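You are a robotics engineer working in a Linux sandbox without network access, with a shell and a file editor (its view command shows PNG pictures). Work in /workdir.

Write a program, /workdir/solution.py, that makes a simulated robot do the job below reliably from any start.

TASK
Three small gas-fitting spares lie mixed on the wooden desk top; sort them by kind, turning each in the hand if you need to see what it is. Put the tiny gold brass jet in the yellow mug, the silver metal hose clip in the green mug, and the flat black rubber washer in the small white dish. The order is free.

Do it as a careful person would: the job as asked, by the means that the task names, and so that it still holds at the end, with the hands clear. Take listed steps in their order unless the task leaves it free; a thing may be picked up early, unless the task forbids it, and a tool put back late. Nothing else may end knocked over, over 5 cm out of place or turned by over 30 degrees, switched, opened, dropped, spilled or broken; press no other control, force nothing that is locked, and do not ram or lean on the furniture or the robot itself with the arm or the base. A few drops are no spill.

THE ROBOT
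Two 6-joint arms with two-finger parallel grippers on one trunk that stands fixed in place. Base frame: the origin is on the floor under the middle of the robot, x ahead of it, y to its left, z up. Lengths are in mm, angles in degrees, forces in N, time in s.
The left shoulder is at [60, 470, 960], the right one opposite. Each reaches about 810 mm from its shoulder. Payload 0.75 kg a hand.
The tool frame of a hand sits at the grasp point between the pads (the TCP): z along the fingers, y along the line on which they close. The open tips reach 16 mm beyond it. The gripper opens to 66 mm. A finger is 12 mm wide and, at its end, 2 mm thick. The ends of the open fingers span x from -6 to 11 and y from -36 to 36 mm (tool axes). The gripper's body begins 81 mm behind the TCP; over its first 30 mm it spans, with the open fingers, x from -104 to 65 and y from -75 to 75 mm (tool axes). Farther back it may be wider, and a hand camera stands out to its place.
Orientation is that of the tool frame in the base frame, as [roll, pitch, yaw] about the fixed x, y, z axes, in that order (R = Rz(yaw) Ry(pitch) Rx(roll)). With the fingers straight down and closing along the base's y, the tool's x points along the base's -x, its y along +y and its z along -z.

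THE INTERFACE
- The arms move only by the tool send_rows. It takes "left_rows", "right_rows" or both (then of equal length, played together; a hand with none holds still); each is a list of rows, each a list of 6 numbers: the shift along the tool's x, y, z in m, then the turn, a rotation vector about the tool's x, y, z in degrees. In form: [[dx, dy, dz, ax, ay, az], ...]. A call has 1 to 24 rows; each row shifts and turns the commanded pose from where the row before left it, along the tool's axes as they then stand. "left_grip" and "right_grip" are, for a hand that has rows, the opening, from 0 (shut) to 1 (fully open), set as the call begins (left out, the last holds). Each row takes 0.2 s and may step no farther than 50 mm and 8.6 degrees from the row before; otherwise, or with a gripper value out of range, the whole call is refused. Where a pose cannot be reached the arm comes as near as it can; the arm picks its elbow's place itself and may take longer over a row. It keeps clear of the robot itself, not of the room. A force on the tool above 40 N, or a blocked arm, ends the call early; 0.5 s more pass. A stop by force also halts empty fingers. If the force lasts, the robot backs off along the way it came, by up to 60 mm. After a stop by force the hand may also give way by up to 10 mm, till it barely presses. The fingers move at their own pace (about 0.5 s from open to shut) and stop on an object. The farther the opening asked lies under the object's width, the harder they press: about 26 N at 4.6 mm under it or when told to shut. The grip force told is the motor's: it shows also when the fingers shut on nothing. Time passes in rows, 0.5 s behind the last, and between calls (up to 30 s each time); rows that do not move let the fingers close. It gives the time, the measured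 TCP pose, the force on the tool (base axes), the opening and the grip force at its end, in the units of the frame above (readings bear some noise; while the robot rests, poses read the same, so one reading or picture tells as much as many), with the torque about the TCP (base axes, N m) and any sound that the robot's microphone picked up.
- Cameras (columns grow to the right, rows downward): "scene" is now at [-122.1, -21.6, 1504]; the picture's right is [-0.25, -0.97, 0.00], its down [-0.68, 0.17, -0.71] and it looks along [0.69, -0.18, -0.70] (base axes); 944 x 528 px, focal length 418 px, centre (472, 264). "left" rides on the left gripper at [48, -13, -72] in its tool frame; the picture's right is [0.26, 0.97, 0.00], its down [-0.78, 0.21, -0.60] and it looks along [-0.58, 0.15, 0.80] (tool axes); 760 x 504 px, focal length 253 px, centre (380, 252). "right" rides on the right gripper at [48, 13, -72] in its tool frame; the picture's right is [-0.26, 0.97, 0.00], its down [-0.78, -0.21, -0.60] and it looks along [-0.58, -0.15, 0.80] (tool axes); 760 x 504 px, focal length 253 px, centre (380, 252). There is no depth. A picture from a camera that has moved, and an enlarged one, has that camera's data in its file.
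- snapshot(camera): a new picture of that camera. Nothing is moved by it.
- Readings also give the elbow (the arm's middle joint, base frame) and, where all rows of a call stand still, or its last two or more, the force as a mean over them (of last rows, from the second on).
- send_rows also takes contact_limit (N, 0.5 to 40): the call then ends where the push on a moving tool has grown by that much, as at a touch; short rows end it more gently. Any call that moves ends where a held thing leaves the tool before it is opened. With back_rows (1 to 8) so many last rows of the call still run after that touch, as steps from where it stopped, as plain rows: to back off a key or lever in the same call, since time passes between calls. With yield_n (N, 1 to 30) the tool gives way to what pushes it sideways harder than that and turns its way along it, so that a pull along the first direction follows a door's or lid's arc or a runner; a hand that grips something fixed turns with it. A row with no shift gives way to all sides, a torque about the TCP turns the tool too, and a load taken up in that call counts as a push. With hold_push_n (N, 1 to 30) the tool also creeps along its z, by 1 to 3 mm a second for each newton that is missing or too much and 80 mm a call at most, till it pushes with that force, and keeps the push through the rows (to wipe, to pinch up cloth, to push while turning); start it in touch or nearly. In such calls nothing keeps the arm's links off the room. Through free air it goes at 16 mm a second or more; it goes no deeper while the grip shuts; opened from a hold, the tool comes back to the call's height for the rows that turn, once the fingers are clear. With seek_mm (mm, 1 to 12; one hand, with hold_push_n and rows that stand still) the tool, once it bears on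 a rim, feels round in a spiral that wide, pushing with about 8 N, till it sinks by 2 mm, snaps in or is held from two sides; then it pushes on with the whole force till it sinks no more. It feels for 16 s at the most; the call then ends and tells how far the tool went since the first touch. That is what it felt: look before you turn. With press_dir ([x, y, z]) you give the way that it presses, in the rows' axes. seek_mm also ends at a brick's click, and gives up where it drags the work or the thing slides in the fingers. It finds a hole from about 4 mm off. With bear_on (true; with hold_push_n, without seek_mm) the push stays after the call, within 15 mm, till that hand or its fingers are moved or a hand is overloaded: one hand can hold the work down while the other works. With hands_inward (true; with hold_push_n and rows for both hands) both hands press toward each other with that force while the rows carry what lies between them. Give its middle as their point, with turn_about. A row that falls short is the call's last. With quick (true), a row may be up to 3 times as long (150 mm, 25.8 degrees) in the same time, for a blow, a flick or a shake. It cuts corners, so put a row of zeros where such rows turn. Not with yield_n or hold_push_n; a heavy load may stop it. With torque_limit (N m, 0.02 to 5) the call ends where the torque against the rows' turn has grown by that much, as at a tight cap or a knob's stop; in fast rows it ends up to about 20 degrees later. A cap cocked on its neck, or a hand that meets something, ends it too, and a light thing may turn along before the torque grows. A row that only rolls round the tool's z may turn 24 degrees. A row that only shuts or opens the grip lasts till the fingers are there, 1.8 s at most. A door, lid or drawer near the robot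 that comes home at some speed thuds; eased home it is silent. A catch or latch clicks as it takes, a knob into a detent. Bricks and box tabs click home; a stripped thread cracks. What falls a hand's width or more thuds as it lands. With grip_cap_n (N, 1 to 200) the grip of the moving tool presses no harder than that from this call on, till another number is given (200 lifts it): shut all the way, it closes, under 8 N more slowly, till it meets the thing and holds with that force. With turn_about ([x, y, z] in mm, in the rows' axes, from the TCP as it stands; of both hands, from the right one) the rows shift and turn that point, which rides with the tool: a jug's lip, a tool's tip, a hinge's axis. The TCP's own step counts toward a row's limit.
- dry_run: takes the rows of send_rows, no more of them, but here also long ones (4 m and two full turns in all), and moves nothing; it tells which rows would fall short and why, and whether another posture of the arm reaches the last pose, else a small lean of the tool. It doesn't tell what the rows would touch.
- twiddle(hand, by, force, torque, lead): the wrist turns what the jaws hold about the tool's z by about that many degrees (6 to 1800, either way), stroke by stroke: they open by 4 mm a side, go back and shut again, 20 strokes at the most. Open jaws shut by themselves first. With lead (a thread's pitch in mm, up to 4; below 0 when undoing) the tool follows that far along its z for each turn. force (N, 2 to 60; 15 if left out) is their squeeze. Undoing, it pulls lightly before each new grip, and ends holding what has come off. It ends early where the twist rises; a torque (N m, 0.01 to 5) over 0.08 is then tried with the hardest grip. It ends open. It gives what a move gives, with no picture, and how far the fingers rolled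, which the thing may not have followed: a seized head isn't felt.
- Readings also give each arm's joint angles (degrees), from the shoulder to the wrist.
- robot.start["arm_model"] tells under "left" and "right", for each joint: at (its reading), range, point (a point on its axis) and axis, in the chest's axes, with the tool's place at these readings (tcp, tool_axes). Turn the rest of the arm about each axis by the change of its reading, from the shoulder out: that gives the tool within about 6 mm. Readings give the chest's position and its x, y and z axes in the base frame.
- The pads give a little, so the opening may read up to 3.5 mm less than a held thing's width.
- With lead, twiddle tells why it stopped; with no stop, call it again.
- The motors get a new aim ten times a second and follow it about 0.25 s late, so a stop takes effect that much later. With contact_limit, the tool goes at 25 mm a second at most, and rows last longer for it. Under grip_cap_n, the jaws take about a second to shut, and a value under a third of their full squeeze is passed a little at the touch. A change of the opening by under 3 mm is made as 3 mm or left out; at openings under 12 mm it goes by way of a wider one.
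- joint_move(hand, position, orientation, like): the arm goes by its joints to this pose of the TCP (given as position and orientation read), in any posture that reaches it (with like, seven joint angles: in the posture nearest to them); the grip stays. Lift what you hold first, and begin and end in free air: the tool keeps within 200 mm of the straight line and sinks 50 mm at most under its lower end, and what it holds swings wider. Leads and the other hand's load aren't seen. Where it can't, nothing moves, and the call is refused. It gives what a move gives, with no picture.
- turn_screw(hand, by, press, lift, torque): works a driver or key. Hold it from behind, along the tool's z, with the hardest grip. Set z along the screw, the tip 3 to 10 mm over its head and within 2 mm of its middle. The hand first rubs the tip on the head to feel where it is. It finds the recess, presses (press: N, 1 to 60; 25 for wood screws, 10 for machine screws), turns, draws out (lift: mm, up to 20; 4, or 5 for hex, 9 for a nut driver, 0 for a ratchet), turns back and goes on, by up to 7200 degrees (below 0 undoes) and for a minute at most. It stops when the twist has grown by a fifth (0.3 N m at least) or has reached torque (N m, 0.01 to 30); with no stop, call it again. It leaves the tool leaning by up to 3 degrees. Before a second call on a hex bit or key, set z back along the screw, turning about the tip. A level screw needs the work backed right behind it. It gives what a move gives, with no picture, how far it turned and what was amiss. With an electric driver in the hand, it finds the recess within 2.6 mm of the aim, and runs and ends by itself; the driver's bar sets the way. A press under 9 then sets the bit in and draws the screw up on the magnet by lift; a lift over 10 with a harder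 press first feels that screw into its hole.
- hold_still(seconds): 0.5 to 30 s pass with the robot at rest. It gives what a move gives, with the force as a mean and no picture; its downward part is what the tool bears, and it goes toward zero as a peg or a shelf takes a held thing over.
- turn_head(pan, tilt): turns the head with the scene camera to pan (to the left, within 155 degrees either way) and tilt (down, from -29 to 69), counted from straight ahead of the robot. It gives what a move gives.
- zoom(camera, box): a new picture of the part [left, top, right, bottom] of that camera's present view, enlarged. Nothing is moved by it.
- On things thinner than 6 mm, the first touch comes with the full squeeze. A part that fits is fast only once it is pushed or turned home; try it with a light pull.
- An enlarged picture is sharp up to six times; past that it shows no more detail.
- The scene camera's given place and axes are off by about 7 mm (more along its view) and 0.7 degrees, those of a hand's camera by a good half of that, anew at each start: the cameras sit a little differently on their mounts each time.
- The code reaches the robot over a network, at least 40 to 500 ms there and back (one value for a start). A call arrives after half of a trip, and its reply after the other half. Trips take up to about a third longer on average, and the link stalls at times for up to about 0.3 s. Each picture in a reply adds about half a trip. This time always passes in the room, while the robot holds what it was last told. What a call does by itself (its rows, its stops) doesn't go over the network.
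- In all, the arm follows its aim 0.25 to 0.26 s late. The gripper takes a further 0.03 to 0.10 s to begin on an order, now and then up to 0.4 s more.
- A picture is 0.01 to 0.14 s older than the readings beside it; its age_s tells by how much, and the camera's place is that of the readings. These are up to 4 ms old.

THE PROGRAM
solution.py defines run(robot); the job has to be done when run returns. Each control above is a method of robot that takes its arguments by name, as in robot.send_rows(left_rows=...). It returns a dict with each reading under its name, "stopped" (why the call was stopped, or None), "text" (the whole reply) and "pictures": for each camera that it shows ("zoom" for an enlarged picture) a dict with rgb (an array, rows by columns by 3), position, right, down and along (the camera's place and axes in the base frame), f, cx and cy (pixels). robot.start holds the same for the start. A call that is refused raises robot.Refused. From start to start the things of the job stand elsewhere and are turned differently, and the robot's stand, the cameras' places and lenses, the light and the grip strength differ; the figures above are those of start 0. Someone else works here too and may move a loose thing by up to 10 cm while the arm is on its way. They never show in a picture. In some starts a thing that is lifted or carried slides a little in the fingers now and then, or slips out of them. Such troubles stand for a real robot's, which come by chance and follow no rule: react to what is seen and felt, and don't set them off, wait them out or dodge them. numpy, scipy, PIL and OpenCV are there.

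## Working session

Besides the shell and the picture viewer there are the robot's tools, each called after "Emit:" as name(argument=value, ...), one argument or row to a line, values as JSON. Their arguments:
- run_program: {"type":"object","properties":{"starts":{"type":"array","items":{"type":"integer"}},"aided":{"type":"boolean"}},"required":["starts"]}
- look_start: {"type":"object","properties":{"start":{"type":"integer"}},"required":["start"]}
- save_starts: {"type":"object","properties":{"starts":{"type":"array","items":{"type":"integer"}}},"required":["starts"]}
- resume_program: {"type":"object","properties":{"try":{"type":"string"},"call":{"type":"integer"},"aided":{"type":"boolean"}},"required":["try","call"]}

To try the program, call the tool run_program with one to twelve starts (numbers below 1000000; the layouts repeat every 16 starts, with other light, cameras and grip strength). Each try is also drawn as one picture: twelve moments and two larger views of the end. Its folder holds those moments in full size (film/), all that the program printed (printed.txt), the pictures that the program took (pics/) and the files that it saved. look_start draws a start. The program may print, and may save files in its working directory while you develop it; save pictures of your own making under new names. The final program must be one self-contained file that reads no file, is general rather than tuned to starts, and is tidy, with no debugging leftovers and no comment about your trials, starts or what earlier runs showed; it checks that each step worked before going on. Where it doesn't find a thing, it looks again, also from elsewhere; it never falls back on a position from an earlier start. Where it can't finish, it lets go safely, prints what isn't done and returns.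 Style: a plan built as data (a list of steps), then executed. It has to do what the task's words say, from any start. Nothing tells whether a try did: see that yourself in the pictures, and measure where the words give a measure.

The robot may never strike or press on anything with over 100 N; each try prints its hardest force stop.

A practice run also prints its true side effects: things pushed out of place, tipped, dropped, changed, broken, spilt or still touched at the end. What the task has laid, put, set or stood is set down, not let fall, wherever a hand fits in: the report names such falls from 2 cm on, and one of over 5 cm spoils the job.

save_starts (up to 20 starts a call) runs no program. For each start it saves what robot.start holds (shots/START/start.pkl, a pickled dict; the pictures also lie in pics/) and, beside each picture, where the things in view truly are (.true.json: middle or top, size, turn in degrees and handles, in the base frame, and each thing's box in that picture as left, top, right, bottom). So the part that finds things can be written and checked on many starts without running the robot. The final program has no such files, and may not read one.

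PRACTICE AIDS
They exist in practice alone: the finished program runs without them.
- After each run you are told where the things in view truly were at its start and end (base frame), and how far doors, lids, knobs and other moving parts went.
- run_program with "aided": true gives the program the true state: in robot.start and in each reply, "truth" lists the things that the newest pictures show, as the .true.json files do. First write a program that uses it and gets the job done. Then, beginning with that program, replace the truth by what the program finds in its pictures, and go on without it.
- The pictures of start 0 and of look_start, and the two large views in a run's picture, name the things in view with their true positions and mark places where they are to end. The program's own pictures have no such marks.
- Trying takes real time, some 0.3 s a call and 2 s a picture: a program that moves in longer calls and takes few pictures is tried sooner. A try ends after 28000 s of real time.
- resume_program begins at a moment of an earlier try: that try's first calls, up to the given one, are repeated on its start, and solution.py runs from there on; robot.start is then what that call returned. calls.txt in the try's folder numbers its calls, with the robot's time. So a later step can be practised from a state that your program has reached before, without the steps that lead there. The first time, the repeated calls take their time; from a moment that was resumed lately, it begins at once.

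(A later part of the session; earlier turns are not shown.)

Emit:
run_program(
  starts=[410,411,412,413,414,415],
)

```text
start 410: the program ran to its end; ended at 353 s after 232 calls; force stops 1, the hardest at 52 N; side effects: none; picture: runs/041_start410/film.png
truly, at the start (base frame, mm): brass jet middle [442.0, -119.0, 806.0], turned 25.0 degrees; mug middle [608.0, -40.0, 847.0], turned 0.0 degrees; hose clip middle [479.0, -182.0, 804.0], turned 27.0 degrees; mug middle [568.0, -137.0, 847.0], turned -5.0 degrees; gas washer middle [467.0, 75.0, 801.0], turned 127.0 degrees; small dish middle [560.0, 70.0, 818.0], turned -90.0 degrees; calculator equals key middle [518.0, 202.0, 825.0], slid to -0.0 (shut 0.0, open 3.0); calculator zero key middle [516.0, 231.0, 825.0], slid to -0.0 (shut 0.0, open 3.0); calculator plus key middle [549.0, 175.0, 825.0], slid to -0.0 (shut 0.0, open 3.0); calculator clear key middle [514.0, 259.0, 825.0], slid to -0.0 (shut 0.0, open 3.0); calculator nine key middle [547.0, 204.0, 825.0], slid to -0.0 (shut 0.0, open 3.0); calculator eight key middle [545.0, 233.0, 825.0], slid to -0.0 (shut 0.0, open 3.0); calculator seven key middle [543.0, 261.0, 825.0], slid to -0.0 (shut 0.0, open 3.0); calculator minus key middle [578.0, 177.0, 825.0], slid to -0.0 (shut 0.0, open 3.0); calculator six key middle [575.0, 206.0, 825.0], slid to -0.0 (shut 0.0, open 3.0)
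truly, at the end (base frame, mm): mug middle [608.0, -40.0, 847.0], turned 0.0 degrees; mug middle [568.0, -137.0, 847.0], turned -5.0 degrees; gas washer middle [501.0, 26.0, 805.0], turned 157.0 degrees; small dish middle [500.0, 29.0, 818.0], turned -91.0 degrees; calculator clear key middle [514.0, 259.0, 825.0], slid to -0.0 (shut 0.0, open 3.0); calculator zero key middle [516.0, 231.0, 825.0], slid to -0.0 (shut 0.0, open 3.0); calculator equals key middle [518.0, 202.0, 825.0], slid to -0.0 (shut 0.0, open 3.0); calculator seven key middle [543.0, 261.0, 825.0], slid to -0.0 (shut 0.0, open 3.0); calculator eight key middle [545.0, 233.0, 825.0], slid to -0.0 (shut 0.0, open 3.0); garlic roll middle [508.0, -491.0, 823.0]; gas receipt middle [530.0, -300.0, 800.0], its own corners [[469.0, -360.0, 800.0], [567.0, -378.0, 800.0], [591.0, -240.0, 800.0], [493.0, -222.0, 800.0]], 100% lying open; calculator nine key middle [547.0, 204.0, 825.0], slid to -0.0 (shut 0.0, open 3.0); calculator four key middle [571.0, 264.0, 825.0], slid to -0.0 (shut 0.0, open 3.0); calculator plus key middle [549.0, 175.0, 825.0], slid to -0.0 (shut 0.0, open 3.0); calculator five key middle [573.0, 235.0, 825.0], slid to -0.0 (shut 0.0, open 3.0); calculator six key middle [575.0, 206.0, 825.0], slid to -0.0 (shut 0.0, open 3.0)
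truly, parts that move: calculator equals key slides from 0 (shut) to 3 (open) mm: -0 at the start, -0 to -0 on the way, -0 at the end; calculator zero key slides from 0 (shut) to 3 (open) mm: -0 at the start, -0 to -0 on the way, -0 at the end; calculator plus key slides from 0 (shut) to 3 (open) mm: -0 at the start, -0 to -0 on the way, -0 at the end; calculator clear key slides from 0 (shut) to 3 (open) mm: -0 at the start, -0 to -0 on the way, -0 at the end; calculator nine key slides from 0 (shut) to 3 (open) mm: -0 at the start, -0 to -0 on the way, -0 at the end; calculator eight key slides from 0 (shut) to 3 (open) mm: -0 at the start, -0 to -0 on the way, -0 at the end; calculator seven key slides from 0 (shut) to 3 (open) mm: -0 at the start, -0 to -0 on the way, -0 at the end; calculator minus key slides from 0 (shut) to 3 (open) mm: -0 at the start, -0 to -0 on the way, -0 at the end
rubber washer: the dish was moved into the way
rubber washer: the arm was stopped
Done: rubber washer into the white dish
Done: brass jet into the yellow mug
Done: hose clip into the green mug

start 411: the program ran to its end; ended at 212 s after 170 calls; force stops 0; side effects: none; picture: runs/041_start411/film.png
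truly, at the start (base frame, mm): brass jet middle [560.0, -105.0, 806.0], turned 92.0 degrees; mug middle [658.0, -40.0, 847.0], turned 0.0 degrees; hose clip middle [561.0, -28.0, 804.0], turned -133.0 degrees; mug middle [648.0, -150.0, 847.0], turned 0.0 degrees; gas washer middle [500.0, 110.0, 801.0], turned 124.0 degrees; small dish middle [589.0, 61.0, 818.0], turned 84.0 degrees; calculator equals key middle [568.0, 201.0, 825.0], slid to -0.0 (shut 0.0, open 3.0); calculator zero key middle [566.0, 230.0, 825.0], slid to -0.0 (shut 0.0, open 3.0); gas receipt middle [580.0, -300.0, 800.0], its own corners [[519.0, -360.0, 800.0], [617.0, -378.0, 800.0], [641.0, -240.0, 800.0], [543.0, -222.0, 800.0]], 100% lying open; calculator clear key middle [564.0, 259.0, 825.0], slid to -0.0 (shut 0.0, open 3.0); calculator plus key middle [599.0, 175.0, 825.0], slid to -0.0 (shut 0.0, open 3.0); calculator nine key middle [597.0, 204.0, 825.0], slid to -0.0 (shut 0.0, open 3.0); calculator eight key middle [595.0, 232.0, 825.0], slid to -0.0 (shut 0.0, open 3.0); calculator seven key middle [593.0, 261.0, 825.0], slid to -0.0 (shut 0.0, open 3.0); calculator minus key middle [628.0, 177.0, 825.0], slid to -0.0 (shut 0.0, open 3.0); calculator six key middle [626.0, 206.0, 825.0], slid to -0.0 (shut 0.0, open 3.0)
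truly, at the end (base frame, mm): brass jet middle [625.0, -56.0, 813.0], turned 85.0 degrees; mug middle [658.0, -40.0, 847.0], turned 0.0 degrees; hose clip middle [633.0, -145.0, 811.0], turned -130.0 degrees; mug middle [648.0, -150.0, 847.0], turned 0.0 degrees; gas washer middle [591.0, 60.0, 805.0], turned 125.0 degrees; small dish middle [589.0, 61.0, 818.0], turned 84.0 degrees; calculator clear key middle [564.0, 259.0, 825.0], slid to -0.0 (shut 0.0, open 3.0); calculator zero key middle [566.0, 230.0, 825.0], slid to -0.0 (shut 0.0, open 3.0); garlic roll middle [558.0, -491.0, 823.0]; calculator equals key middle [568.0, 201.0, 825.0], slid to -0.0 (shut 0.0, open 3.0); gas receipt middle [580.0, -300.0, 800.0], its own corners [[519.0, -360.0, 800.0], [617.0, -378.0, 800.0], [641.0, -240.0, 800.0], [543.0, -222.0, 800.0]], 100% lying open; calculator seven key middle [593.0, 261.0, 825.0], slid to -0.0 (shut 0.0, open 3.0); calculator eight key middle [595.0, 232.0, 825.0], slid to -0.0 (shut 0.0, open 3.0)
truly, parts that move: calculator equals key slides from 0 (shut) to 3 (open) mm: -0 at the start, -0 to -0 on the way, -0 at the end; calculator zero key slides from 0 (shut) to 3 (open) mm: -0 at the start, -0 to -0 on the way, -0 at the end; calculator clear key slides from 0 (shut) to 3 (open) mm: -0 at the start, -0 to -0 on the way, -0 at the end; calculator plus key slides from 0 (shut) to 3 (open) mm: -0 at the start, -0 to -0 on the way, -0 at the end; calculator nine key slides from 0 (shut) to 3 (open) mm: -0 at the start, -0 to -0 on the way, -0 at the end; calculator eight key slides from 0 (shut) to 3 (open) mm: -0 at the start, -0 to -0 on the way, -0 at the end; calculator seven key slides from 0 (shut) to 3 (open) mm: -0 at the start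, -0 to -0 on the way, -0 at the end; calculator minus key slides from 0 (shut) to 3 (open) mm: -0 at the start, -0 to -0 on the way, -0 at the end
Done: rubber washer into the white dish
Done: brass jet into the yellow mug
Done: hose clip into the green mug

start 412: the program ran to its end; ended at 209 s after 145 calls; force stops 0; side effects: none; picture: runs/041_start412/film.png
truly, at the start (base frame, mm): brass jet middle [514.0, -132.0, 806.0], turned -138.0 degrees; mug middle [608.0, -40.0, 847.0], turned 0.0 degrees; hose clip middle [451.0, -30.0, 804.0], turned -110.0 degrees; mug middle [636.0, -238.0, 847.0], turned -86.0 degrees; gas washer middle [422.0, 36.0, 801.0], turned 175.0 degrees; small dish middle [498.0, 73.0, 818.0], turned -97.0 degrees; calculator equals key middle [518.0, 201.0, 825.0], slid to -0.0 (shut 0.0, open 3.0); calculator zero key middle [516.0, 230.0, 825.0], slid to -0.0 (shut 0.0, open 3.0); gas receipt middle [530.0, -300.0, 800.0], its own corners [[469.0, -360.0, 800.0], [567.0, -378.0, 800.0], [591.0, -240.0, 800.0], [493.0, -222.0, 800.0]], 100% lying open; calculator plus key middle [549.0, 175.0, 825.0], slid to -0.0 (shut 0.0, open 3.0); calculator clear key middle [514.0, 259.0, 825.0], slid to -0.0 (shut 0.0, open 3.0); calculator nine key middle [547.0, 204.0, 825.0], slid to -0.0 (shut 0.0, open 3.0); calculator eight key middle [545.0, 232.0, 825.0], slid to -0.0 (shut 0.0, open 3.0); calculator minus key middle [578.0, 177.0, 825.0], slid to -0.0 (shut 0.0, open 3.0); calculator seven key middle [543.0, 261.0, 825.0], slid to -0.0 (shut 0.0, open 3.0); calculator six key middle [576.0, 206.0, 825.0], slid to -0.0 (shut 0.0, open 3.0)
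truly, at the end (base frame, mm): mug middle [608.0, -40.0, 847.0], turned 0.0 degrees; mug middle [636.0, -238.0, 847.0], turned -86.0 degrees; gas washer middle [585.0, 88.0, 805.0], turned -176.0 degrees; small dish middle [582.0, 90.0, 818.0], turned -98.0 degrees; calculator clear key middle [514.0, 259.0, 825.0], slid to -0.0 (shut 0.0, open 3.0); calculator zero key middle [516.0, 230.0, 825.0], slid to -0.0 (shut 0.0, open 3.0); calculator equals key middle [518.0, 201.0, 825.0], slid to -0.0 (shut 0.0, open 3.0); calculator seven key middle [543.0, 261.0, 825.0], slid to -0.0 (shut 0.0, open 3.0); garlic roll middle [508.0, -491.0, 823.0]; gas receipt middle [530.0, -300.0, 800.0], its own corners [[469.0, -360.0, 800.0], [567.0, -378.0, 800.0], [591.0, -240.0, 800.0], [493.0, -222.0, 800.0]], 100% lying open; calculator eight key middle [545.0, 232.0, 825.0], slid to -0.0 (shut 0.0, open 3.0); calculator nine key middle [547.0, 204.0, 825.0], slid to -0.0 (shut 0.0, open 3.0); calculator four key middle [571.0, 263.0, 825.0], slid to -0.0 (shut 0.0, open 3.0); calculator five key middle [574.0, 234.0, 825.0], slid to -0.0 (shut 0.0, open 3.0); calculator plus key middle [549.0, 175.0, 825.0], slid to -0.0 (shut 0.0, open 3.0); calculator six key middle [576.0, 206.0, 825.0], slid to -0.0 (shut 0.0, open 3.0)
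truly, parts that move: calculator equals key slides from 0 (shut) to 3 (open) mm: -0 at the start, -0 to -0 on the way, -0 at the end; calculator zero key slides from 0 (shut) to 3 (open) mm: -0 at the start, -0 to -0 on the way, -0 at the end; calculator plus key slides from 0 (shut) to 3 (open) mm: -0 at the start, -0 to -0 on the way, -0 at the end; calculator clear key slides from 0 (shut) to 3 (open) mm: -0 at the start, -0 to -0 on the way, -0 at the end; calculator nine key slides from 0 (shut) to 3 (open) mm: -0 at the start, -0 to -0 on the way, -0 at the end; calculator eight key slides from 0 (shut) to 3 (open) mm: -0 at the start, -0 to -0 on the way, -0 at the end; calculator minus key slides from 0 (shut) to 3 (open) mm: -0 at the start, -0 to -0 on the way, -0 at the end; calculator seven key slides from 0 (shut) to 3 (open) mm: -0 at the start, -0 to -0 on the way, -0 at the end
rubber washer: something on the desk was moved
Done: rubber washer into the white dish
Done: brass jet into the yellow mug
Done: hose clip into the green mug

start 413: the program ran to its end; ended at 225 s after 152 calls; force stops 0; side effects: none; picture: runs/041_start413/film.png
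truly, at the start (base frame, mm): brass jet middle [501.0, -128.0, 806.0], turned -25.0 degrees; mug middle [608.0, -40.0, 847.0], turned 0.0 degrees; hose clip middle [430.0, -64.0, 804.0], turned 113.0 degrees; mug middle [598.0, -150.0, 847.0], turned 0.0 degrees; gas washer middle [519.0, -27.0, 801.0], turned 92.0 degrees; small dish middle [498.0, 70.0, 818.0], turned -168.0 degrees; gas receipt middle [530.0, -300.0, 800.0], its own corners [[469.0, -360.0, 800.0], [567.0, -378.0, 800.0], [591.0, -240.0, 800.0], [493.0, -222.0, 800.0]], 100% lying open; calculator equals key middle [518.0, 201.0, 825.0], slid to -0.0 (shut 0.0, open 3.0); calculator zero key middle [516.0, 230.0, 825.0], slid to -0.0 (shut 0.0, open 3.0); calculator plus key middle [549.0, 175.0, 825.0], slid to -0.0 (shut 0.0, open 3.0); calculator nine key middle [547.0, 204.0, 825.0], slid to -0.0 (shut 0.0, open 3.0); calculator clear key middle [514.0, 259.0, 825.0], slid to -0.0 (shut 0.0, open 3.0); calculator eight key middle [545.0, 232.0, 825.0], slid to -0.0 (shut 0.0, open 3.0); calculator minus key middle [578.0, 177.0, 825.0], slid to -0.0 (shut 0.0, open 3.0); calculator seven key middle [543.0, 261.0, 825.0], slid to -0.0 (shut 0.0, open 3.0); calculator six key middle [576.0, 206.0, 825.0], slid to -0.0 (shut 0.0, open 3.0)
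truly, at the end (base frame, mm): mug middle [608.0, -40.0, 847.0], turned 0.0 degrees; hose clip middle [594.0, -142.0, 811.0], turned 105.0 degrees; mug middle [598.0, -150.0, 847.0], turned 0.0 degrees; gas washer middle [498.0, 74.0, 805.0], turned 121.0 degrees; small dish middle [497.0, 70.0, 818.0], turned -168.0 degrees; calculator clear key middle [514.0, 259.0, 825.0], slid to -0.0 (shut 0.0, open 3.0); calculator zero key middle [516.0, 230.0, 825.0], slid to -0.0 (shut 0.0, open 3.0); calculator equals key middle [518.0, 201.0, 825.0], slid to -0.0 (shut 0.0, open 3.0); calculator seven key middle [543.0, 261.0, 825.0], slid to -0.0 (shut 0.0, open 3.0); calculator eight key middle [545.0, 232.0, 825.0], slid to -0.0 (shut 0.0, open 3.0); garlic roll middle [508.0, -491.0, 823.0]; gas receipt middle [530.0, -300.0, 800.0], its own corners [[469.0, -360.0, 800.0], [567.0, -378.0, 800.0], [591.0, -240.0, 800.0], [493.0, -222.0, 800.0]], 100% lying open; calculator nine key middle [547.0, 204.0, 825.0], slid to -0.0 (shut 0.0, open 3.0); calculator four key middle [571.0, 263.0, 825.0], slid to -0.0 (shut 0.0, open 3.0); calculator five key middle [574.0, 234.0, 825.0], slid to -0.0 (shut 0.0, open 3.0); calculator plus key middle [549.0, 175.0, 825.0], slid to -0.0 (shut 0.0, open 3.0)
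truly, parts that move: calculator equals key slides from 0 (shut) to 3 (open) mm: -0 at the start, -0 to -0 on the way, -0 at the end; calculator zero key slides from 0 (shut) to 3 (open) mm: -0 at the start, -0 to -0 on the way, -0 at the end; calculator plus key slides from 0 (shut) to 3 (open) mm: -0 at the start, -0 to -0 on the way, -0 at the end; calculator nine key slides from 0 (shut) to 3 (open) mm: -0 at the start, -0 to -0 on the way, -0 at the end; calculator clear key slides from 0 (shut) to 3 (open) mm: -0 at the start, -0 to -0 on the way, -0 at the end; calculator eight key slides from 0 (shut) to 3 (open) mm: -0 at the start, -0 to -0 on the way, -0 at the end; calculator minus key slides from 0 (shut) to 3 (open) mm: -0 at the start, -0 to -0 on the way, -0 at the end; calculator seven key slides from 0 (shut) to 3 (open) mm: -0 at the start, -0 to -0 on the way, -0 at the end
hose clip: the hand camera does not show it
Done: rubber washer into the white dish
Done: brass jet into the yellow mug
Done: hose clip into the green mug

start 414: the program ran to its end; ended at 198 s after 146 calls; force stops 0; side effects: none; picture: runs/041_start414/film.png
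truly, at the start (base frame, mm): brass jet middle [464.0, -103.0, 806.0], turned 64.0 degrees; mug middle [623.0, -51.0, 847.0], turned -6.0 degrees; hose clip middle [533.0, -132.0, 804.0], turned -40.0 degrees; mug middle [648.0, -150.0, 847.0], turned 0.0 degrees; gas washer middle [507.0, 86.0, 801.0], turned -162.0 degrees; small dish middle [593.0, 67.0, 818.0], turned 72.0 degrees; calculator equals key middle [568.0, 202.0, 825.0], slid to -0.0 (shut 0.0, open 3.0); calculator zero key middle [566.0, 231.0, 825.0], slid to -0.0 (shut 0.0, open 3.0); gas receipt middle [580.0, -300.0, 800.0], its own corners [[519.0, -360.0, 800.0], [617.0, -378.0, 800.0], [641.0, -240.0, 800.0], [543.0, -222.0, 800.0]], 100% lying open; calculator clear key middle [564.0, 259.0, 825.0], slid to -0.0 (shut 0.0, open 3.0); calculator plus key middle [599.0, 175.0, 825.0], slid to -0.0 (shut 0.0, open 3.0); calculator nine key middle [597.0, 204.0, 825.0], slid to -0.0 (shut 0.0, open 3.0); calculator eight key middle [595.0, 233.0, 825.0], slid to -0.0 (shut 0.0, open 3.0); calculator seven key middle [593.0, 261.0, 825.0], slid to -0.0 (shut 0.0, open 3.0); calculator minus key middle [628.0, 177.0, 825.0], slid to -0.0 (shut 0.0, open 3.0)
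truly, at the end (base frame, mm): mug middle [623.0, -51.0, 847.0], turned -6.0 degrees; hose clip middle [646.0, -140.0, 811.0], turned -52.0 degrees; mug middle [648.0, -150.0, 847.0], turned 0.0 degrees; gas washer middle [595.0, 66.0, 805.0], turned -149.0 degrees; small dish middle [593.0, 67.0, 818.0], turned 72.0 degrees; calculator clear key middle [564.0, 259.0, 825.0], slid to -0.0 (shut 0.0, open 3.0); calculator zero key middle [566.0, 231.0, 825.0], slid to -0.0 (shut 0.0, open 3.0); calculator equals key middle [568.0, 202.0, 825.0], slid to -0.0 (shut 0.0, open 3.0); garlic roll middle [558.0, -491.0, 823.0]; calculator seven key middle [593.0, 261.0, 825.0], slid to -0.0 (shut 0.0, open 3.0); gas receipt middle [580.0, -300.0, 800.0], its own corners [[519.0, -360.0, 800.0], [617.0, -378.0, 800.0], [641.0, -240.0, 800.0], [543.0, -222.0, 800.0]], 100% lying open; calculator eight key middle [595.0, 233.0, 825.0], slid to -0.0 (shut 0.0, open 3.0)
truly, parts that move: calculator equals key slides from 0 (shut) to 3 (open) mm: -0 at the start, -0 to -0 on the way, -0 at the end; calculator zero key slides from 0 (shut) to 3 (open) mm: -0 at the start, -0 to -0 on the way, -0 at the end; calculator clear key slides from 0 (shut) to 3 (open) mm: -0 at the start, -0 to -0 on the way, -0 at the end; calculator plus key slides from 0 (shut) to 3 (open) mm: -0 at the start, -0 to -0 on the way, -0 at the end; calculator nine key slides from 0 (shut) to 3 (open) mm: -0 at the start, -0 to -0 on the way, -0 at the end; calculator eight key slides from 0 (shut) to 3 (open) mm: -0 at the start, -0 to -0 on the way, -0 at the end; calculator seven key slides from 0 (shut) to 3 (open) mm: -0 at the start, -0 to -0 on the way, -0 at the end; calculator minus key slides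 from 0 (shut) to 3 (open) mm: -0 at the start, -0 to -0 on the way, -0 at the end
Done: rubber washer into the white dish
Done: brass jet into the yellow mug
Done: hose clip into the green mug

start 415: the program ran to its end; ended at 210 s after 156 calls; force stops 0; side effects: none; picture: runs/041_start415/film.png
truly, at the start (base frame, mm): brass jet middle [516.0, -231.0, 806.0], turned 132.0 degrees; mug middle [575.0, -93.0, 847.0], turned -4.0 degrees; hose clip middle [467.0, -246.0, 804.0], turned -41.0 degrees; mug middle [598.0, -200.0, 847.0], turned 0.0 degrees; gas washer middle [473.0, -76.0, 801.0], turned 75.0 degrees; small dish middle [545.0, 7.0, 818.0], turned 178.0 degrees; calculator equals key middle [518.0, 151.0, 825.0], slid to -0.0 (shut 0.0, open 3.0); calculator zero key middle [516.0, 180.0, 825.0], slid to -0.0 (shut 0.0, open 3.0); calculator plus key middle [549.0, 125.0, 825.0], slid to -0.0 (shut 0.0, open 3.0); calculator nine key middle [547.0, 154.0, 825.0], slid to -0.0 (shut 0.0, open 3.0); gas receipt middle [530.0, -350.0, 800.0], its own corners [[469.0, -410.0, 800.0], [567.0, -428.0, 800.0], [591.0, -290.0, 800.0], [493.0, -272.0, 800.0]], 100% lying open; calculator clear key middle [514.0, 209.0, 825.0], slid to -0.0 (shut 0.0, open 3.0); calculator eight key middle [545.0, 182.0, 825.0], slid to -0.0 (shut 0.0, open 3.0); calculator minus key middle [578.0, 127.0, 825.0], slid to -0.0 (shut 0.0, open 3.0); calculator six key middle [576.0, 156.0, 825.0], slid to -0.0 (shut 0.0, open 3.0); calculator seven key middle [543.0, 211.0, 825.0], slid to -0.0 (shut 0.0, open 3.0)
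truly, at the end (base frame, mm): mug middle [575.0, -93.0, 847.0], turned -4.0 degrees; hose clip middle [591.0, -196.0, 811.0], turned 6.0 degrees; mug middle [598.0, -200.0, 847.0], turned 0.0 degrees; gas washer middle [469.0, 38.0, 805.0], turned 115.0 degrees; small dish middle [470.0, 37.0, 818.0], turned 179.0 degrees; calculator clear key middle [514.0, 209.0, 825.0], slid to -0.0 (shut 0.0, open 3.0); calculator zero key middle [516.0, 180.0, 825.0], slid to -0.0 (shut 0.0, open 3.0); calculator seven key middle [543.0, 211.0, 825.0], slid to -0.0 (shut 0.0, open 3.0); gas receipt middle [530.0, -350.0, 800.0], its own corners [[469.0, -410.0, 800.0], [567.0, -428.0, 800.0], [591.0, -290.0, 800.0], [493.0, -272.0, 800.0]], 100% lying open; calculator equals key middle [518.0, 151.0, 825.0], slid to -0.0 (shut 0.0, open 3.0); calculator eight key middle [545.0, 182.0, 825.0], slid to -0.0 (shut 0.0, open 3.0); calculator four key middle [571.0, 213.0, 825.0], slid to -0.0 (shut 0.0, open 3.0); calculator nine key middle [547.0, 154.0, 825.0], slid to -0.0 (shut 0.0, open 3.0); garlic roll middle [508.0, -541.0, 823.0]; calculator five key middle [573.0, 184.0, 825.0], slid to -0.0 (shut 0.0, open 3.0); calculator plus key middle [549.0, 125.0, 825.0], slid to -0.0 (shut 0.0, open 3.0)
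truly, parts that move: calculator equals key slides from 0 (shut) to 3 (open) mm: -0 at the start, -0 to -0 on the way, -0 at the end; calculator zero key slides from 0 (shut) to 3 (open) mm: -0 at the start, -0 to -0 on the way, -0 at the end; calculator plus key slides from 0 (shut) to 3 (open) mm: -0 at the start, -0 to -0 on the way, -0 at the end; calculator nine key slides from 0 (shut) to 3 (open) mm: -0 at the start, -0 to -0 on the way, -0 at the end; calculator clear key slides from 0 (shut) to 3 (open) mm: -0 at the start, -0 to -0 on the way, -0 at the end; calculator eight key slides from 0 (shut) to 3 (open) mm: -0 at the start, -0 to -0 on the way, -0 at the end; calculator minus key slides from 0 (shut) to 3 (open) mm: -0 at the start, -0 to -0 on the way, -0 at the end; calculator six key slides from 0 (shut) to 3 (open) mm: -0 at the start, -0 to -0 on the way, -0 at the end
rubber washer: something on the desk was moved
Done: rubber washer into the white dish
Done: brass jet into the yellow mug
Done: hose clip into the green mug
```

```bash
cd /workdir && md5sum solution.py && for s in 410 411 412 413 414 415; do tail -1 runs/041_start$s/calls.txt; done; sed -n 1,125p runs/041_start410/calls.txt | paste - - - - | cut -c1-200; ls runs/041_start410/pics | grep png | tr '\n' ' '; ls runs/041_start410/film
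```

```text
82404546ea81cfa0e4d3682904551bd9  solution.py
232 352.5 s zoom
170 211.6 s zoom
145 208.4 s zoom
152 224.8 s zoom
146 198.1 s zoom
156 210.3 s zoom
1 3.1 s send_rows	2 4.2 s joint_move	3 7.3 s send_rows	4 8.4 s joint_move
5 9.9 s turn_head	6 10.3 s snapshot	7 10.8 s zoom	8 11.9 s zoom
9 18.4 s send_rows	10 18.8 s zoom	11 19.3 s zoom	12 21.3 s send_rows
13 21.6 s zoom	14 22.1 s zoom	15 24.5 s send_rows	16 24.8 s zoom
17 25.4 s zoom	18 25.8 s snapshot	19 28.4 s send_rows	20 32.6 s send_rows
21 32.9 s zoom	22 39.8 s send_rows	23 40.1 s zoom	24 40.7 s zoom
25 42.5 s send_rows	26 42.8 s zoom	27 43.4 s zoom	28 46.0 s send_rows
29 46.3 s zoom	30 46.9 s zoom	31 47.4 s snapshot	32 49.5 s send_rows
33 49.9 s zoom	34 50.4 s zoom	35 50.9 s snapshot	36 52.9 s send_rows
37 53.2 s zoom	38 53.8 s zoom	39 55.5 s send_rows	40 57.0 s send_rows
41 58.5 s send_rows	42 59.8 s send_rows	43 61.5 s send_rows	44 63.1 s send_rows
45 64.5 s send_rows	46 66.1 s send_rows	47 67.9 s send_rows	48 69.5 s send_rows
49 69.9 s zoom	50 70.4 s zoom	51 72.1 s send_rows	52 72.4 s zoom
53 78.4 s send_rows	54 78.7 s snapshot	55 80.7 s send_rows	56 81.0 s snapshot
57 83.8 s send_rows	58 85.4 s send_rows	59 86.8 s send_rows	60 89.0 s send_rows
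61 90.4 s send_rows	62 92.2 s send_rows	63 97.2 s send_rows	64 97.5 s zoom
65 104.3 s send_rows	66 104.6 s zoom	67 105.3 s zoom	68 107.3 s send_rows
69 107.6 s zoom	70 108.3 s zoom	71 110.9 s send_rows	72 111.2 s zoom
73 111.9 s zoom	74 113.9 s send_rows	75 114.2 s zoom	76 114.8 s zoom
77 116.8 s send_rows	78 117.1 s zoom	79 117.9 s zoom	80 119.6 s send_rows
81 121.2 s send_rows	82 122.8 s send_rows	83 124.5 s send_rows	84 126.3 s send_rows
85 128.0 s send_rows	86 128.2 s zoom	87 128.9 s zoom	88 130.5 s send_rows
89 130.9 s zoom	90 136.1 s send_rows	91 136.4 s snapshot	92 138.2 s send_rows
93 138.5 s snapshot	94 141.5 s send_rows	95 143.3 s send_rows	96 144.9 s send_rows
97 147.3 s send_rows	98 148.8 s send_rows	99 150.5 s send_rows	100 154.9 s send_rows
101 155.2 s zoom	102 157.7 s zoom	103 164.2 s send_rows	104 164.6 s zoom
105 165.2 s zoom	106 167.3 s send_rows	107 167.8 s zoom	108 168.3 s zoom
109 170.9 s send_rows	110 171.4 s zoom	111 172.0 s zoom	112 172.4 s snapshot
113 174.9 s send_rows	114 175.2 s zoom	115 175.8 s zoom	116 176.3 s snapshot
117 178.5 s send_rows	118 178.8 s zoom	119 179.4 s zoom	120 181.2 s send_rows
121 182.8 s send_rows	122 184.3 s send_rows	123 185.9 s send_rows	124 187.3 s send_rows
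125 188.9 s send_rows			
000_left.png 000_right.png 000_scene.png 007_scene.png 008_zoom.png 009_zoom.png 012_zoom.png 013_zoom.png 015_zoom.png 016_zoom.png 019_zoom.png 020_zoom.png 021_left.png 025_zoom.png 028_zoom.png 029_zoom.png 031_zoom.png 032_zoom.png 035_zoom.png 036_zoom.png 037_right.png 039_zoom.png 040_zoom.png 041_right.png 044_zoom.png 045_zoom.png 059_zoom.png 060_zoom.png 062_zoom.png 065_right.png 067_right.png 078_zoom.png 081_zoom.png 082_zoom.png 084_zoom.png 085_zoom.png 088_zoom.png 089_zoom.png 091_zoom.png 092_zoom.png 095_zoom.png 096_zoom.png 104_zoom.png 105_zoom.png 107_zoom.png 110_right.png 112_right.png 122_zoom.png 123_zoom.png 126_zoom.png 127_zoom.png 129_zoom.png 130_zoom.png 132_zoom.png 133_zoom.png 134_left.png 137_zoom.png 138_zoom.png 139_left.png 141_zoom.png 142_zoom.png 152_zoom.png 163_zoom.png 174_zoom.png 184_zoom.png 185_zoom.png 192_zoom.png 193_zoom.png 196_zoom.png 197_zoom.png 199_zoom.png 200_zoom.png 202_zoom.png 203_zoom.png 204_left.png 206_zoom.png 207_zoom.png 208_left.png 211_zoom.png 212_zoom.png 223_zoom.png 234_zoom.png 242_zoom.png 250_zoom.png 251_zoom.png 254_zoom.png 256_left.png 258_left.png 264_zoom.png 267_zoom.png 00_0s.png
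01_18s.png
02_46s.png
03_65s.png
04_84s.png
05_111s.png
06_136s.png
07_175s.png
08_206s.png
09_242s.png
10_303s.png
11_353s.png
```

View /workdir/runs/041_start410/film.png

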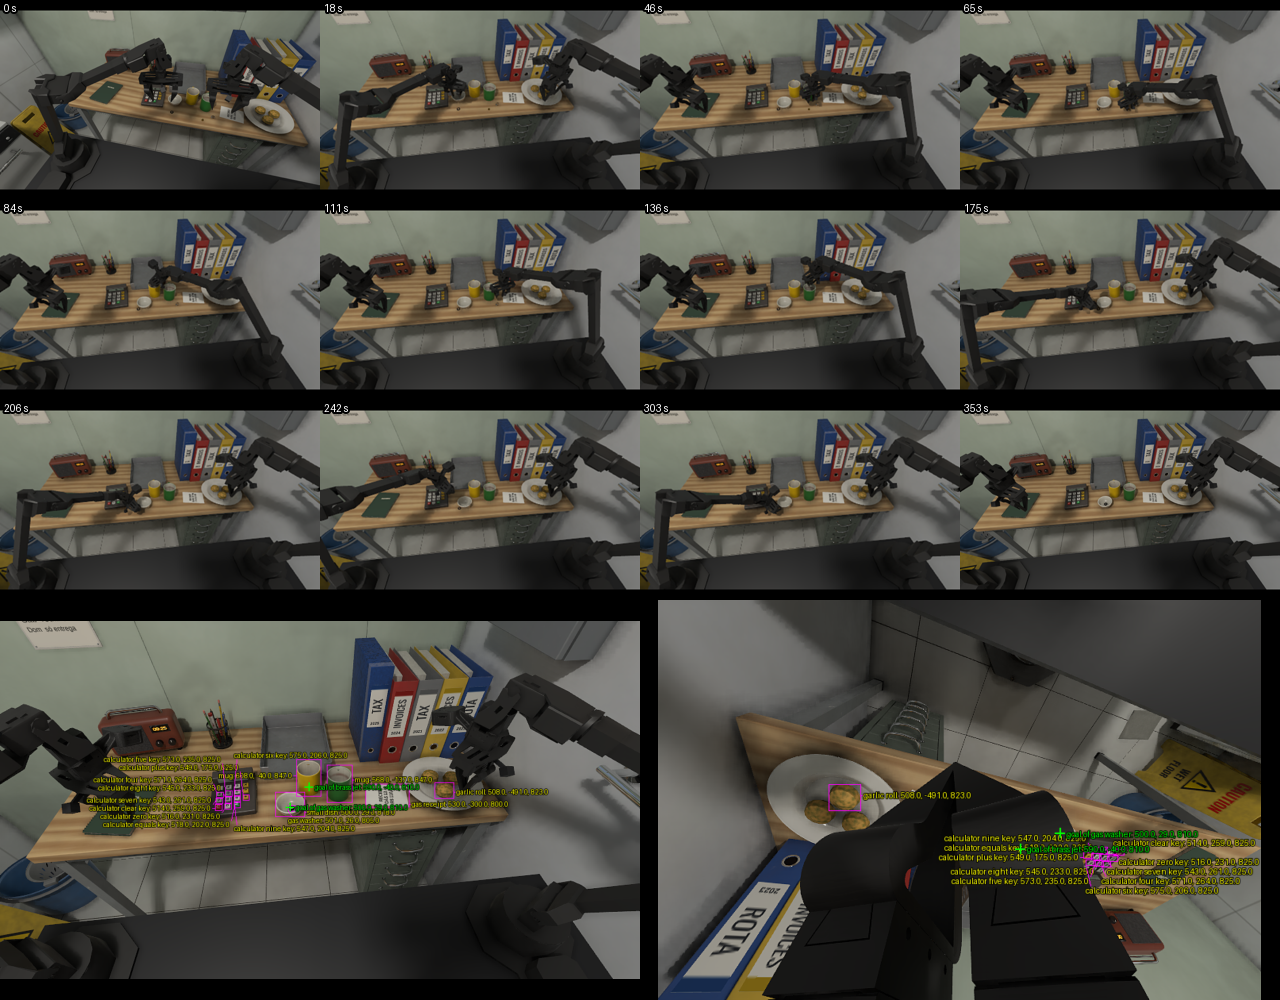

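```bash
cd /workdir && sed -n 126,232p runs/041_start410/calls.txt | paste - - - - | cut -c1-200; python3 - <<'E'
import cv2,numpy as np
d='runs/041_start410/pics/'
ims=[]
for n in ['141_zoom','142_zoom','152_zoom','163_zoom','174_zoom','184_zoom','185_zoom','192_zoom','212_zoom']:
    im=cv2.imread(d+n+'.png'); s=min(500/im.shape[1],330/im.shape[0]); im=cv2.resize(im,None,fx=s,fy=s)
    c=np.zeros((330,500,3),np.uint8); c[:im.shape[0],:im.shape[1]]=im; cv2.putText(c,n,(5,20),0,0.6,(0,255,255),2); ims.append(c)
cv2.imwrite('dev/m410.png',np.vstack([np.hstack(ims[i:i+3]) for i in (0,3,6)]))
E
```

```text
126 190.8 s send_rows	127 192.4 s send_rows	128 192.7 s zoom	129 194.6 s send_rows
130 196.1 s send_rows	131 197.5 s send_rows	132 199.1 s send_rows	133 200.5 s send_rows
134 202.3 s send_rows	135 204.3 s send_rows	136 206.0 s send_rows	137 206.3 s zoom
138 208.2 s send_rows	139 209.8 s send_rows	140 211.2 s send_rows	141 212.6 s send_rows
142 214.2 s send_rows	143 215.8 s send_rows	144 217.6 s send_rows	145 219.6 s send_rows
146 221.3 s send_rows	147 221.6 s zoom	148 223.6 s send_rows	149 225.0 s send_rows
150 226.4 s send_rows	151 228.0 s send_rows	152 229.7 s send_rows	153 231.7 s send_rows
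154 233.7 s send_rows	155 235.3 s send_rows	156 235.6 s zoom	157 236.2 s zoom
158 237.6 s send_rows	159 240.0 s send_rows	160 242.4 s send_rows	161 246.7 s send_rows
162 247.7 s joint_move	163 248.0 s zoom	164 250.7 s zoom	165 257.2 s send_rows
166 257.7 s zoom	167 258.2 s zoom	168 260.1 s send_rows	169 260.4 s zoom
170 261.0 s zoom	171 263.7 s send_rows	172 264.1 s zoom	173 264.7 s zoom
174 265.2 s snapshot	175 267.6 s send_rows	176 268.0 s zoom	177 268.6 s zoom
178 269.1 s snapshot	179 271.5 s send_rows	180 271.9 s zoom	181 272.4 s zoom
182 274.2 s send_rows	183 275.8 s send_rows	184 277.4 s send_rows	185 278.9 s send_rows
186 280.3 s send_rows	187 282.0 s send_rows	188 283.6 s send_rows	189 285.4 s send_rows
190 287.1 s send_rows	191 287.4 s zoom	192 289.3 s send_rows	193 290.9 s send_rows
194 292.3 s send_rows	195 293.8 s send_rows	196 295.4 s send_rows	197 297.0 s send_rows
198 298.8 s send_rows	199 300.8 s send_rows	200 302.7 s send_rows	201 303.0 s zoom
202 305.1 s send_rows	203 306.6 s send_rows	204 308.0 s send_rows	205 309.6 s send_rows
206 311.3 s send_rows	207 313.1 s send_rows	208 314.7 s send_rows	209 315.1 s zoom
210 316.9 s send_rows	211 318.3 s send_rows	212 319.9 s send_rows	213 321.7 s send_rows
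214 323.6 s send_rows	215 325.2 s send_rows	216 325.5 s zoom	217 326.0 s zoom
218 327.6 s send_rows	219 328.9 s send_rows	220 329.2 s zoom	221 333.5 s send_rows
222 333.8 s snapshot	223 335.8 s send_rows	224 336.1 s snapshot	225 338.9 s send_rows
226 340.6 s send_rows	227 342.0 s send_rows	228 344.4 s send_rows	229 344.7 s zoom
230 347.4 s send_rows	231 352.2 s send_rows	232 352.5 s zoom	
```

View /workdir/dev/m410.png

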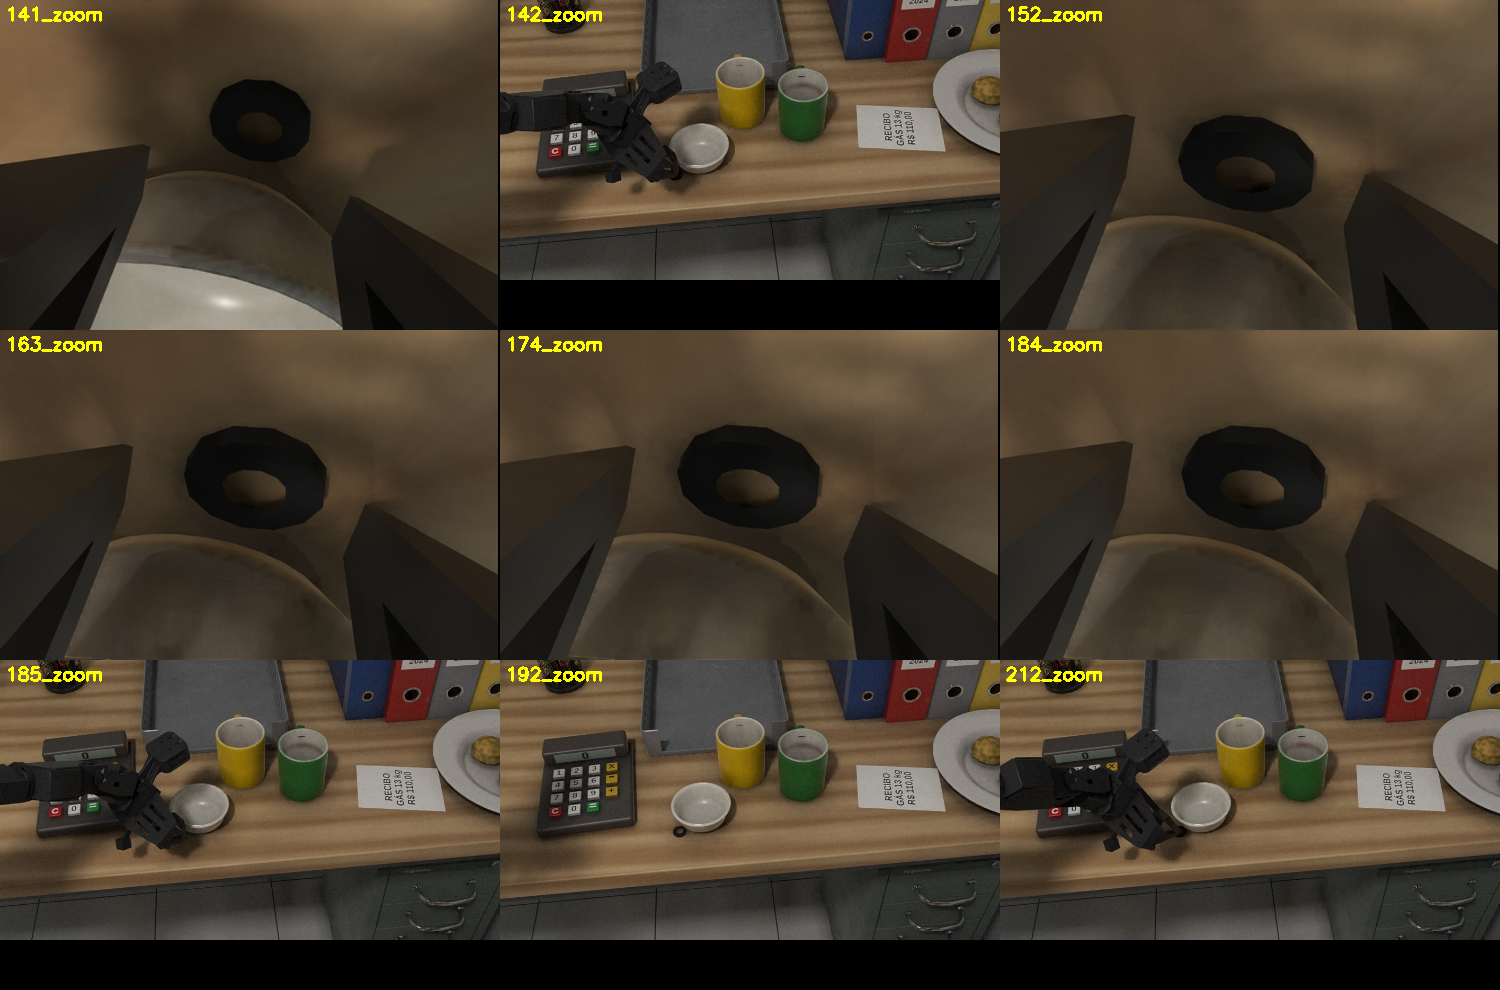

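```bash
cd /workdir && cat > solution.py <<'E'
def run(robot):
    print(robot.start.get('stopped'))
    print({k: v for k, v in robot.start.items() if k.startswith('left_')})
    print([(t['name'], t['centre']) for t in robot.start.get('truth', []) if t['name'] in ('gas washer', 'small dish')])
E
```

```text
(no output)
```

Emit:
resume_program(
  try="041_start410",
  call=158,
  aided=true,
)

```text
start 410: the program ran to its end; ended at 238 s after 0 calls; force stops 1, the hardest at 52 N; side effects: none; picture: runs/042_start410/film.png
truly, at the start (base frame, mm): brass jet middle [442.0, -119.0, 806.0], turned 25.0 degrees; mug middle [608.0, -40.0, 847.0], turned 0.0 degrees; hose clip middle [479.0, -182.0, 804.0], turned 27.0 degrees; mug middle [568.0, -137.0, 847.0], turned -5.0 degrees; gas washer middle [467.0, 75.0, 801.0], turned 127.0 degrees; small dish middle [560.0, 70.0, 818.0], turned -90.0 degrees; calculator equals key middle [518.0, 202.0, 825.0], slid to -0.0 (shut 0.0, open 3.0); calculator zero key middle [516.0, 231.0, 825.0], slid to -0.0 (shut 0.0, open 3.0); calculator plus key middle [549.0, 175.0, 825.0], slid to -0.0 (shut 0.0, open 3.0); calculator clear key middle [514.0, 259.0, 825.0], slid to -0.0 (shut 0.0, open 3.0); calculator nine key middle [547.0, 204.0, 825.0], slid to -0.0 (shut 0.0, open 3.0); calculator eight key middle [545.0, 233.0, 825.0], slid to -0.0 (shut 0.0, open 3.0); calculator seven key middle [543.0, 261.0, 825.0], slid to -0.0 (shut 0.0, open 3.0); calculator minus key middle [578.0, 177.0, 825.0], slid to -0.0 (shut 0.0, open 3.0); calculator six key middle [575.0, 206.0, 825.0], slid to -0.0 (shut 0.0, open 3.0)
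truly, at the end (base frame, mm): mug middle [608.0, -40.0, 847.0], turned 0.0 degrees; mug middle [568.0, -137.0, 847.0], turned -5.0 degrees; gas washer middle [473.0, 68.0, 801.0], turned 158.0 degrees; small dish middle [496.0, 34.0, 818.0], turned -91.0 degrees; calculator plus key middle [549.0, 175.0, 825.0], slid to -0.0 (shut 0.0, open 3.0); calculator equals key middle [518.0, 202.0, 825.0], slid to -0.0 (shut 0.0, open 3.0); calculator minus key middle [578.0, 177.0, 825.0], slid to -0.0 (shut 0.0, open 3.0); calculator nine key middle [547.0, 204.0, 825.0], slid to -0.0 (shut 0.0, open 3.0); calculator zero key middle [516.0, 231.0, 825.0], slid to -0.0 (shut 0.0, open 3.0); calculator six key middle [575.0, 206.0, 825.0], slid to -0.0 (shut 0.0, open 3.0); calculator times key middle [606.0, 179.0, 825.0], slid to -0.0 (shut 0.0, open 3.0); calculator eight key middle [545.0, 233.0, 825.0], slid to -0.0 (shut 0.0, open 3.0); calculator clear key middle [514.0, 259.0, 825.0], slid to -0.0 (shut 0.0, open 3.0); calculator three key middle [604.0, 208.0, 825.0], slid to -0.0 (shut 0.0, open 3.0); calculator five key middle [573.0, 235.0, 825.0], slid to -0.0 (shut 0.0, open 3.0); desk calculator middle [580.0, 220.0, 825.0], turned -86.0 degrees
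truly, parts that move: calculator equals key slides from 0 (shut) to 3 (open) mm: -0 at the start, -0 to -0 on the way, -0 at the end; calculator zero key slides from 0 (shut) to 3 (open) mm: -0 at the start, -0 to -0 on the way, -0 at the end; calculator plus key slides from 0 (shut) to 3 (open) mm: -0 at the start, -0 to -0 on the way, -0 at the end; calculator clear key slides from 0 (shut) to 3 (open) mm: -0 at the start, -0 to -0 on the way, -0 at the end; calculator nine key slides from 0 (shut) to 3 (open) mm: -0 at the start, -0 to -0 on the way, -0 at the end; calculator eight key slides from 0 (shut) to 3 (open) mm: -0 at the start, -0 to -0 on the way, -0 at the end; calculator seven key slides from 0 (shut) to 3 (open) mm: -0 at the start, -0 to -0 on the way, -0 at the end; calculator minus key slides from 0 (shut) to 3 (open) mm: -0 at the start, -0 to -0 on the way, -0 at the end
stopped in row 1 (left hand): the force on the tool passed its limit at 52 N (the readings are from after the stop); the commanded pose is now the measured one
{'left_position': [465.8, 80.0, 816.0], 'left_orientation': [-179.9, 27.5, 120.1], 'left_ft_force': [-4.1, 3.4, 0.8], 'left_mean force': [-14.25, 14.53, 8.78], 'left_moment': [-0.3, -0.28, 0.15], 'left_finger_gap': 18.6, 'left_grasp_force': 0.1, 'left_joint angles': [40.7, 37.0, 0.0, 87.6, 17.6, 30.4, -32.5], 'left_elbow': [232.9, 320.9, 1163.9]}
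[('gas washer', [473.0, 68.0, 801.0]), ('small dish', [496.0, 34.0, 818.0])]
```

```bash
cd /workdir && python3 dev/mkcheck.py && md5sum solution.py
```

```text
e72f494c5a20522b869cc89cb2b24a12  solution.py
```

Emit:
resume_program(
  try="041_start410",
  call=232,
  aided=true,
)

```text
start 410: the program ran to its end; ended at 398 s after 21 calls; force stops 1, the hardest at 52 N; side effects: none; picture: runs/043_start410/film.png
truly, at the start (base frame, mm): brass jet middle [442.0, -119.0, 806.0], turned 25.0 degrees; mug middle [608.0, -40.0, 847.0], turned 0.0 degrees; hose clip middle [479.0, -182.0, 804.0], turned 27.0 degrees; mug middle [568.0, -137.0, 847.0], turned -5.0 degrees; gas washer middle [467.0, 75.0, 801.0], turned 127.0 degrees; small dish middle [560.0, 70.0, 818.0], turned -90.0 degrees; calculator equals key middle [518.0, 202.0, 825.0], slid to -0.0 (shut 0.0, open 3.0); calculator zero key middle [516.0, 231.0, 825.0], slid to -0.0 (shut 0.0, open 3.0); calculator plus key middle [549.0, 175.0, 825.0], slid to -0.0 (shut 0.0, open 3.0); calculator clear key middle [514.0, 259.0, 825.0], slid to -0.0 (shut 0.0, open 3.0); calculator nine key middle [547.0, 204.0, 825.0], slid to -0.0 (shut 0.0, open 3.0); calculator eight key middle [545.0, 233.0, 825.0], slid to -0.0 (shut 0.0, open 3.0); calculator seven key middle [543.0, 261.0, 825.0], slid to -0.0 (shut 0.0, open 3.0); calculator minus key middle [578.0, 177.0, 825.0], slid to -0.0 (shut 0.0, open 3.0); calculator six key middle [575.0, 206.0, 825.0], slid to -0.0 (shut 0.0, open 3.0)
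truly, at the end (base frame, mm): mug middle [608.0, -40.0, 847.0], turned 0.0 degrees; mug middle [568.0, -137.0, 847.0], turned -5.0 degrees; gas washer middle [501.0, 26.0, 805.0], turned 157.0 degrees; small dish middle [500.0, 29.0, 818.0], turned -91.0 degrees; calculator clear key middle [514.0, 259.0, 825.0], slid to -0.0 (shut 0.0, open 3.0); calculator zero key middle [516.0, 231.0, 825.0], slid to -0.0 (shut 0.0, open 3.0); calculator equals key middle [518.0, 202.0, 825.0], slid to -0.0 (shut 0.0, open 3.0); calculator seven key middle [543.0, 261.0, 825.0], slid to -0.0 (shut 0.0, open 3.0); calculator eight key middle [545.0, 233.0, 825.0], slid to -0.0 (shut 0.0, open 3.0); garlic roll middle [508.0, -491.0, 823.0]; gas receipt middle [530.0, -300.0, 800.0], its own corners [[469.0, -360.0, 800.0], [567.0, -378.0, 800.0], [591.0, -240.0, 800.0], [493.0, -222.0, 800.0]], 100% lying open; calculator nine key middle [547.0, 204.0, 825.0], slid to -0.0 (shut 0.0, open 3.0); calculator four key middle [571.0, 264.0, 825.0], slid to -0.0 (shut 0.0, open 3.0); calculator plus key middle [549.0, 175.0, 825.0], slid to -0.0 (shut 0.0, open 3.0); calculator five key middle [573.0, 235.0, 825.0], slid to -0.0 (shut 0.0, open 3.0); calculator six key middle [575.0, 206.0, 825.0], slid to -0.0 (shut 0.0, open 3.0)
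truly, parts that move: calculator equals key slides from 0 (shut) to 3 (open) mm: -0 at the start, -0 to -0 on the way, -0 at the end; calculator zero key slides from 0 (shut) to 3 (open) mm: -0 at the start, -0 to -0 on the way, -0 at the end; calculator plus key slides from 0 (shut) to 3 (open) mm: -0 at the start, -0 to -0 on the way, -0 at the end; calculator clear key slides from 0 (shut) to 3 (open) mm: -0 at the start, -0 to -0 on the way, -0 at the end; calculator nine key slides from 0 (shut) to 3 (open) mm: -0 at the start, -0 to -0 on the way, -0 at the end; calculator eight key slides from 0 (shut) to 3 (open) mm: -0 at the start, -0 to -0 on the way, -0 at the end; calculator seven key slides from 0 (shut) to 3 (open) mm: -0 at the start, -0 to -0 on the way, -0 at the end; calculator minus key slides from 0 (shut) to 3 (open) mm: -0 at the start, -0 to -0 on the way, -0 at the end
CHECK {'brass jet': [592.0, -49.0, 812.0], 'hose clip': [558.0, -132.0, 811.0]} yellow [588. -40. 800.] green [ 550. -136.  800.]
```

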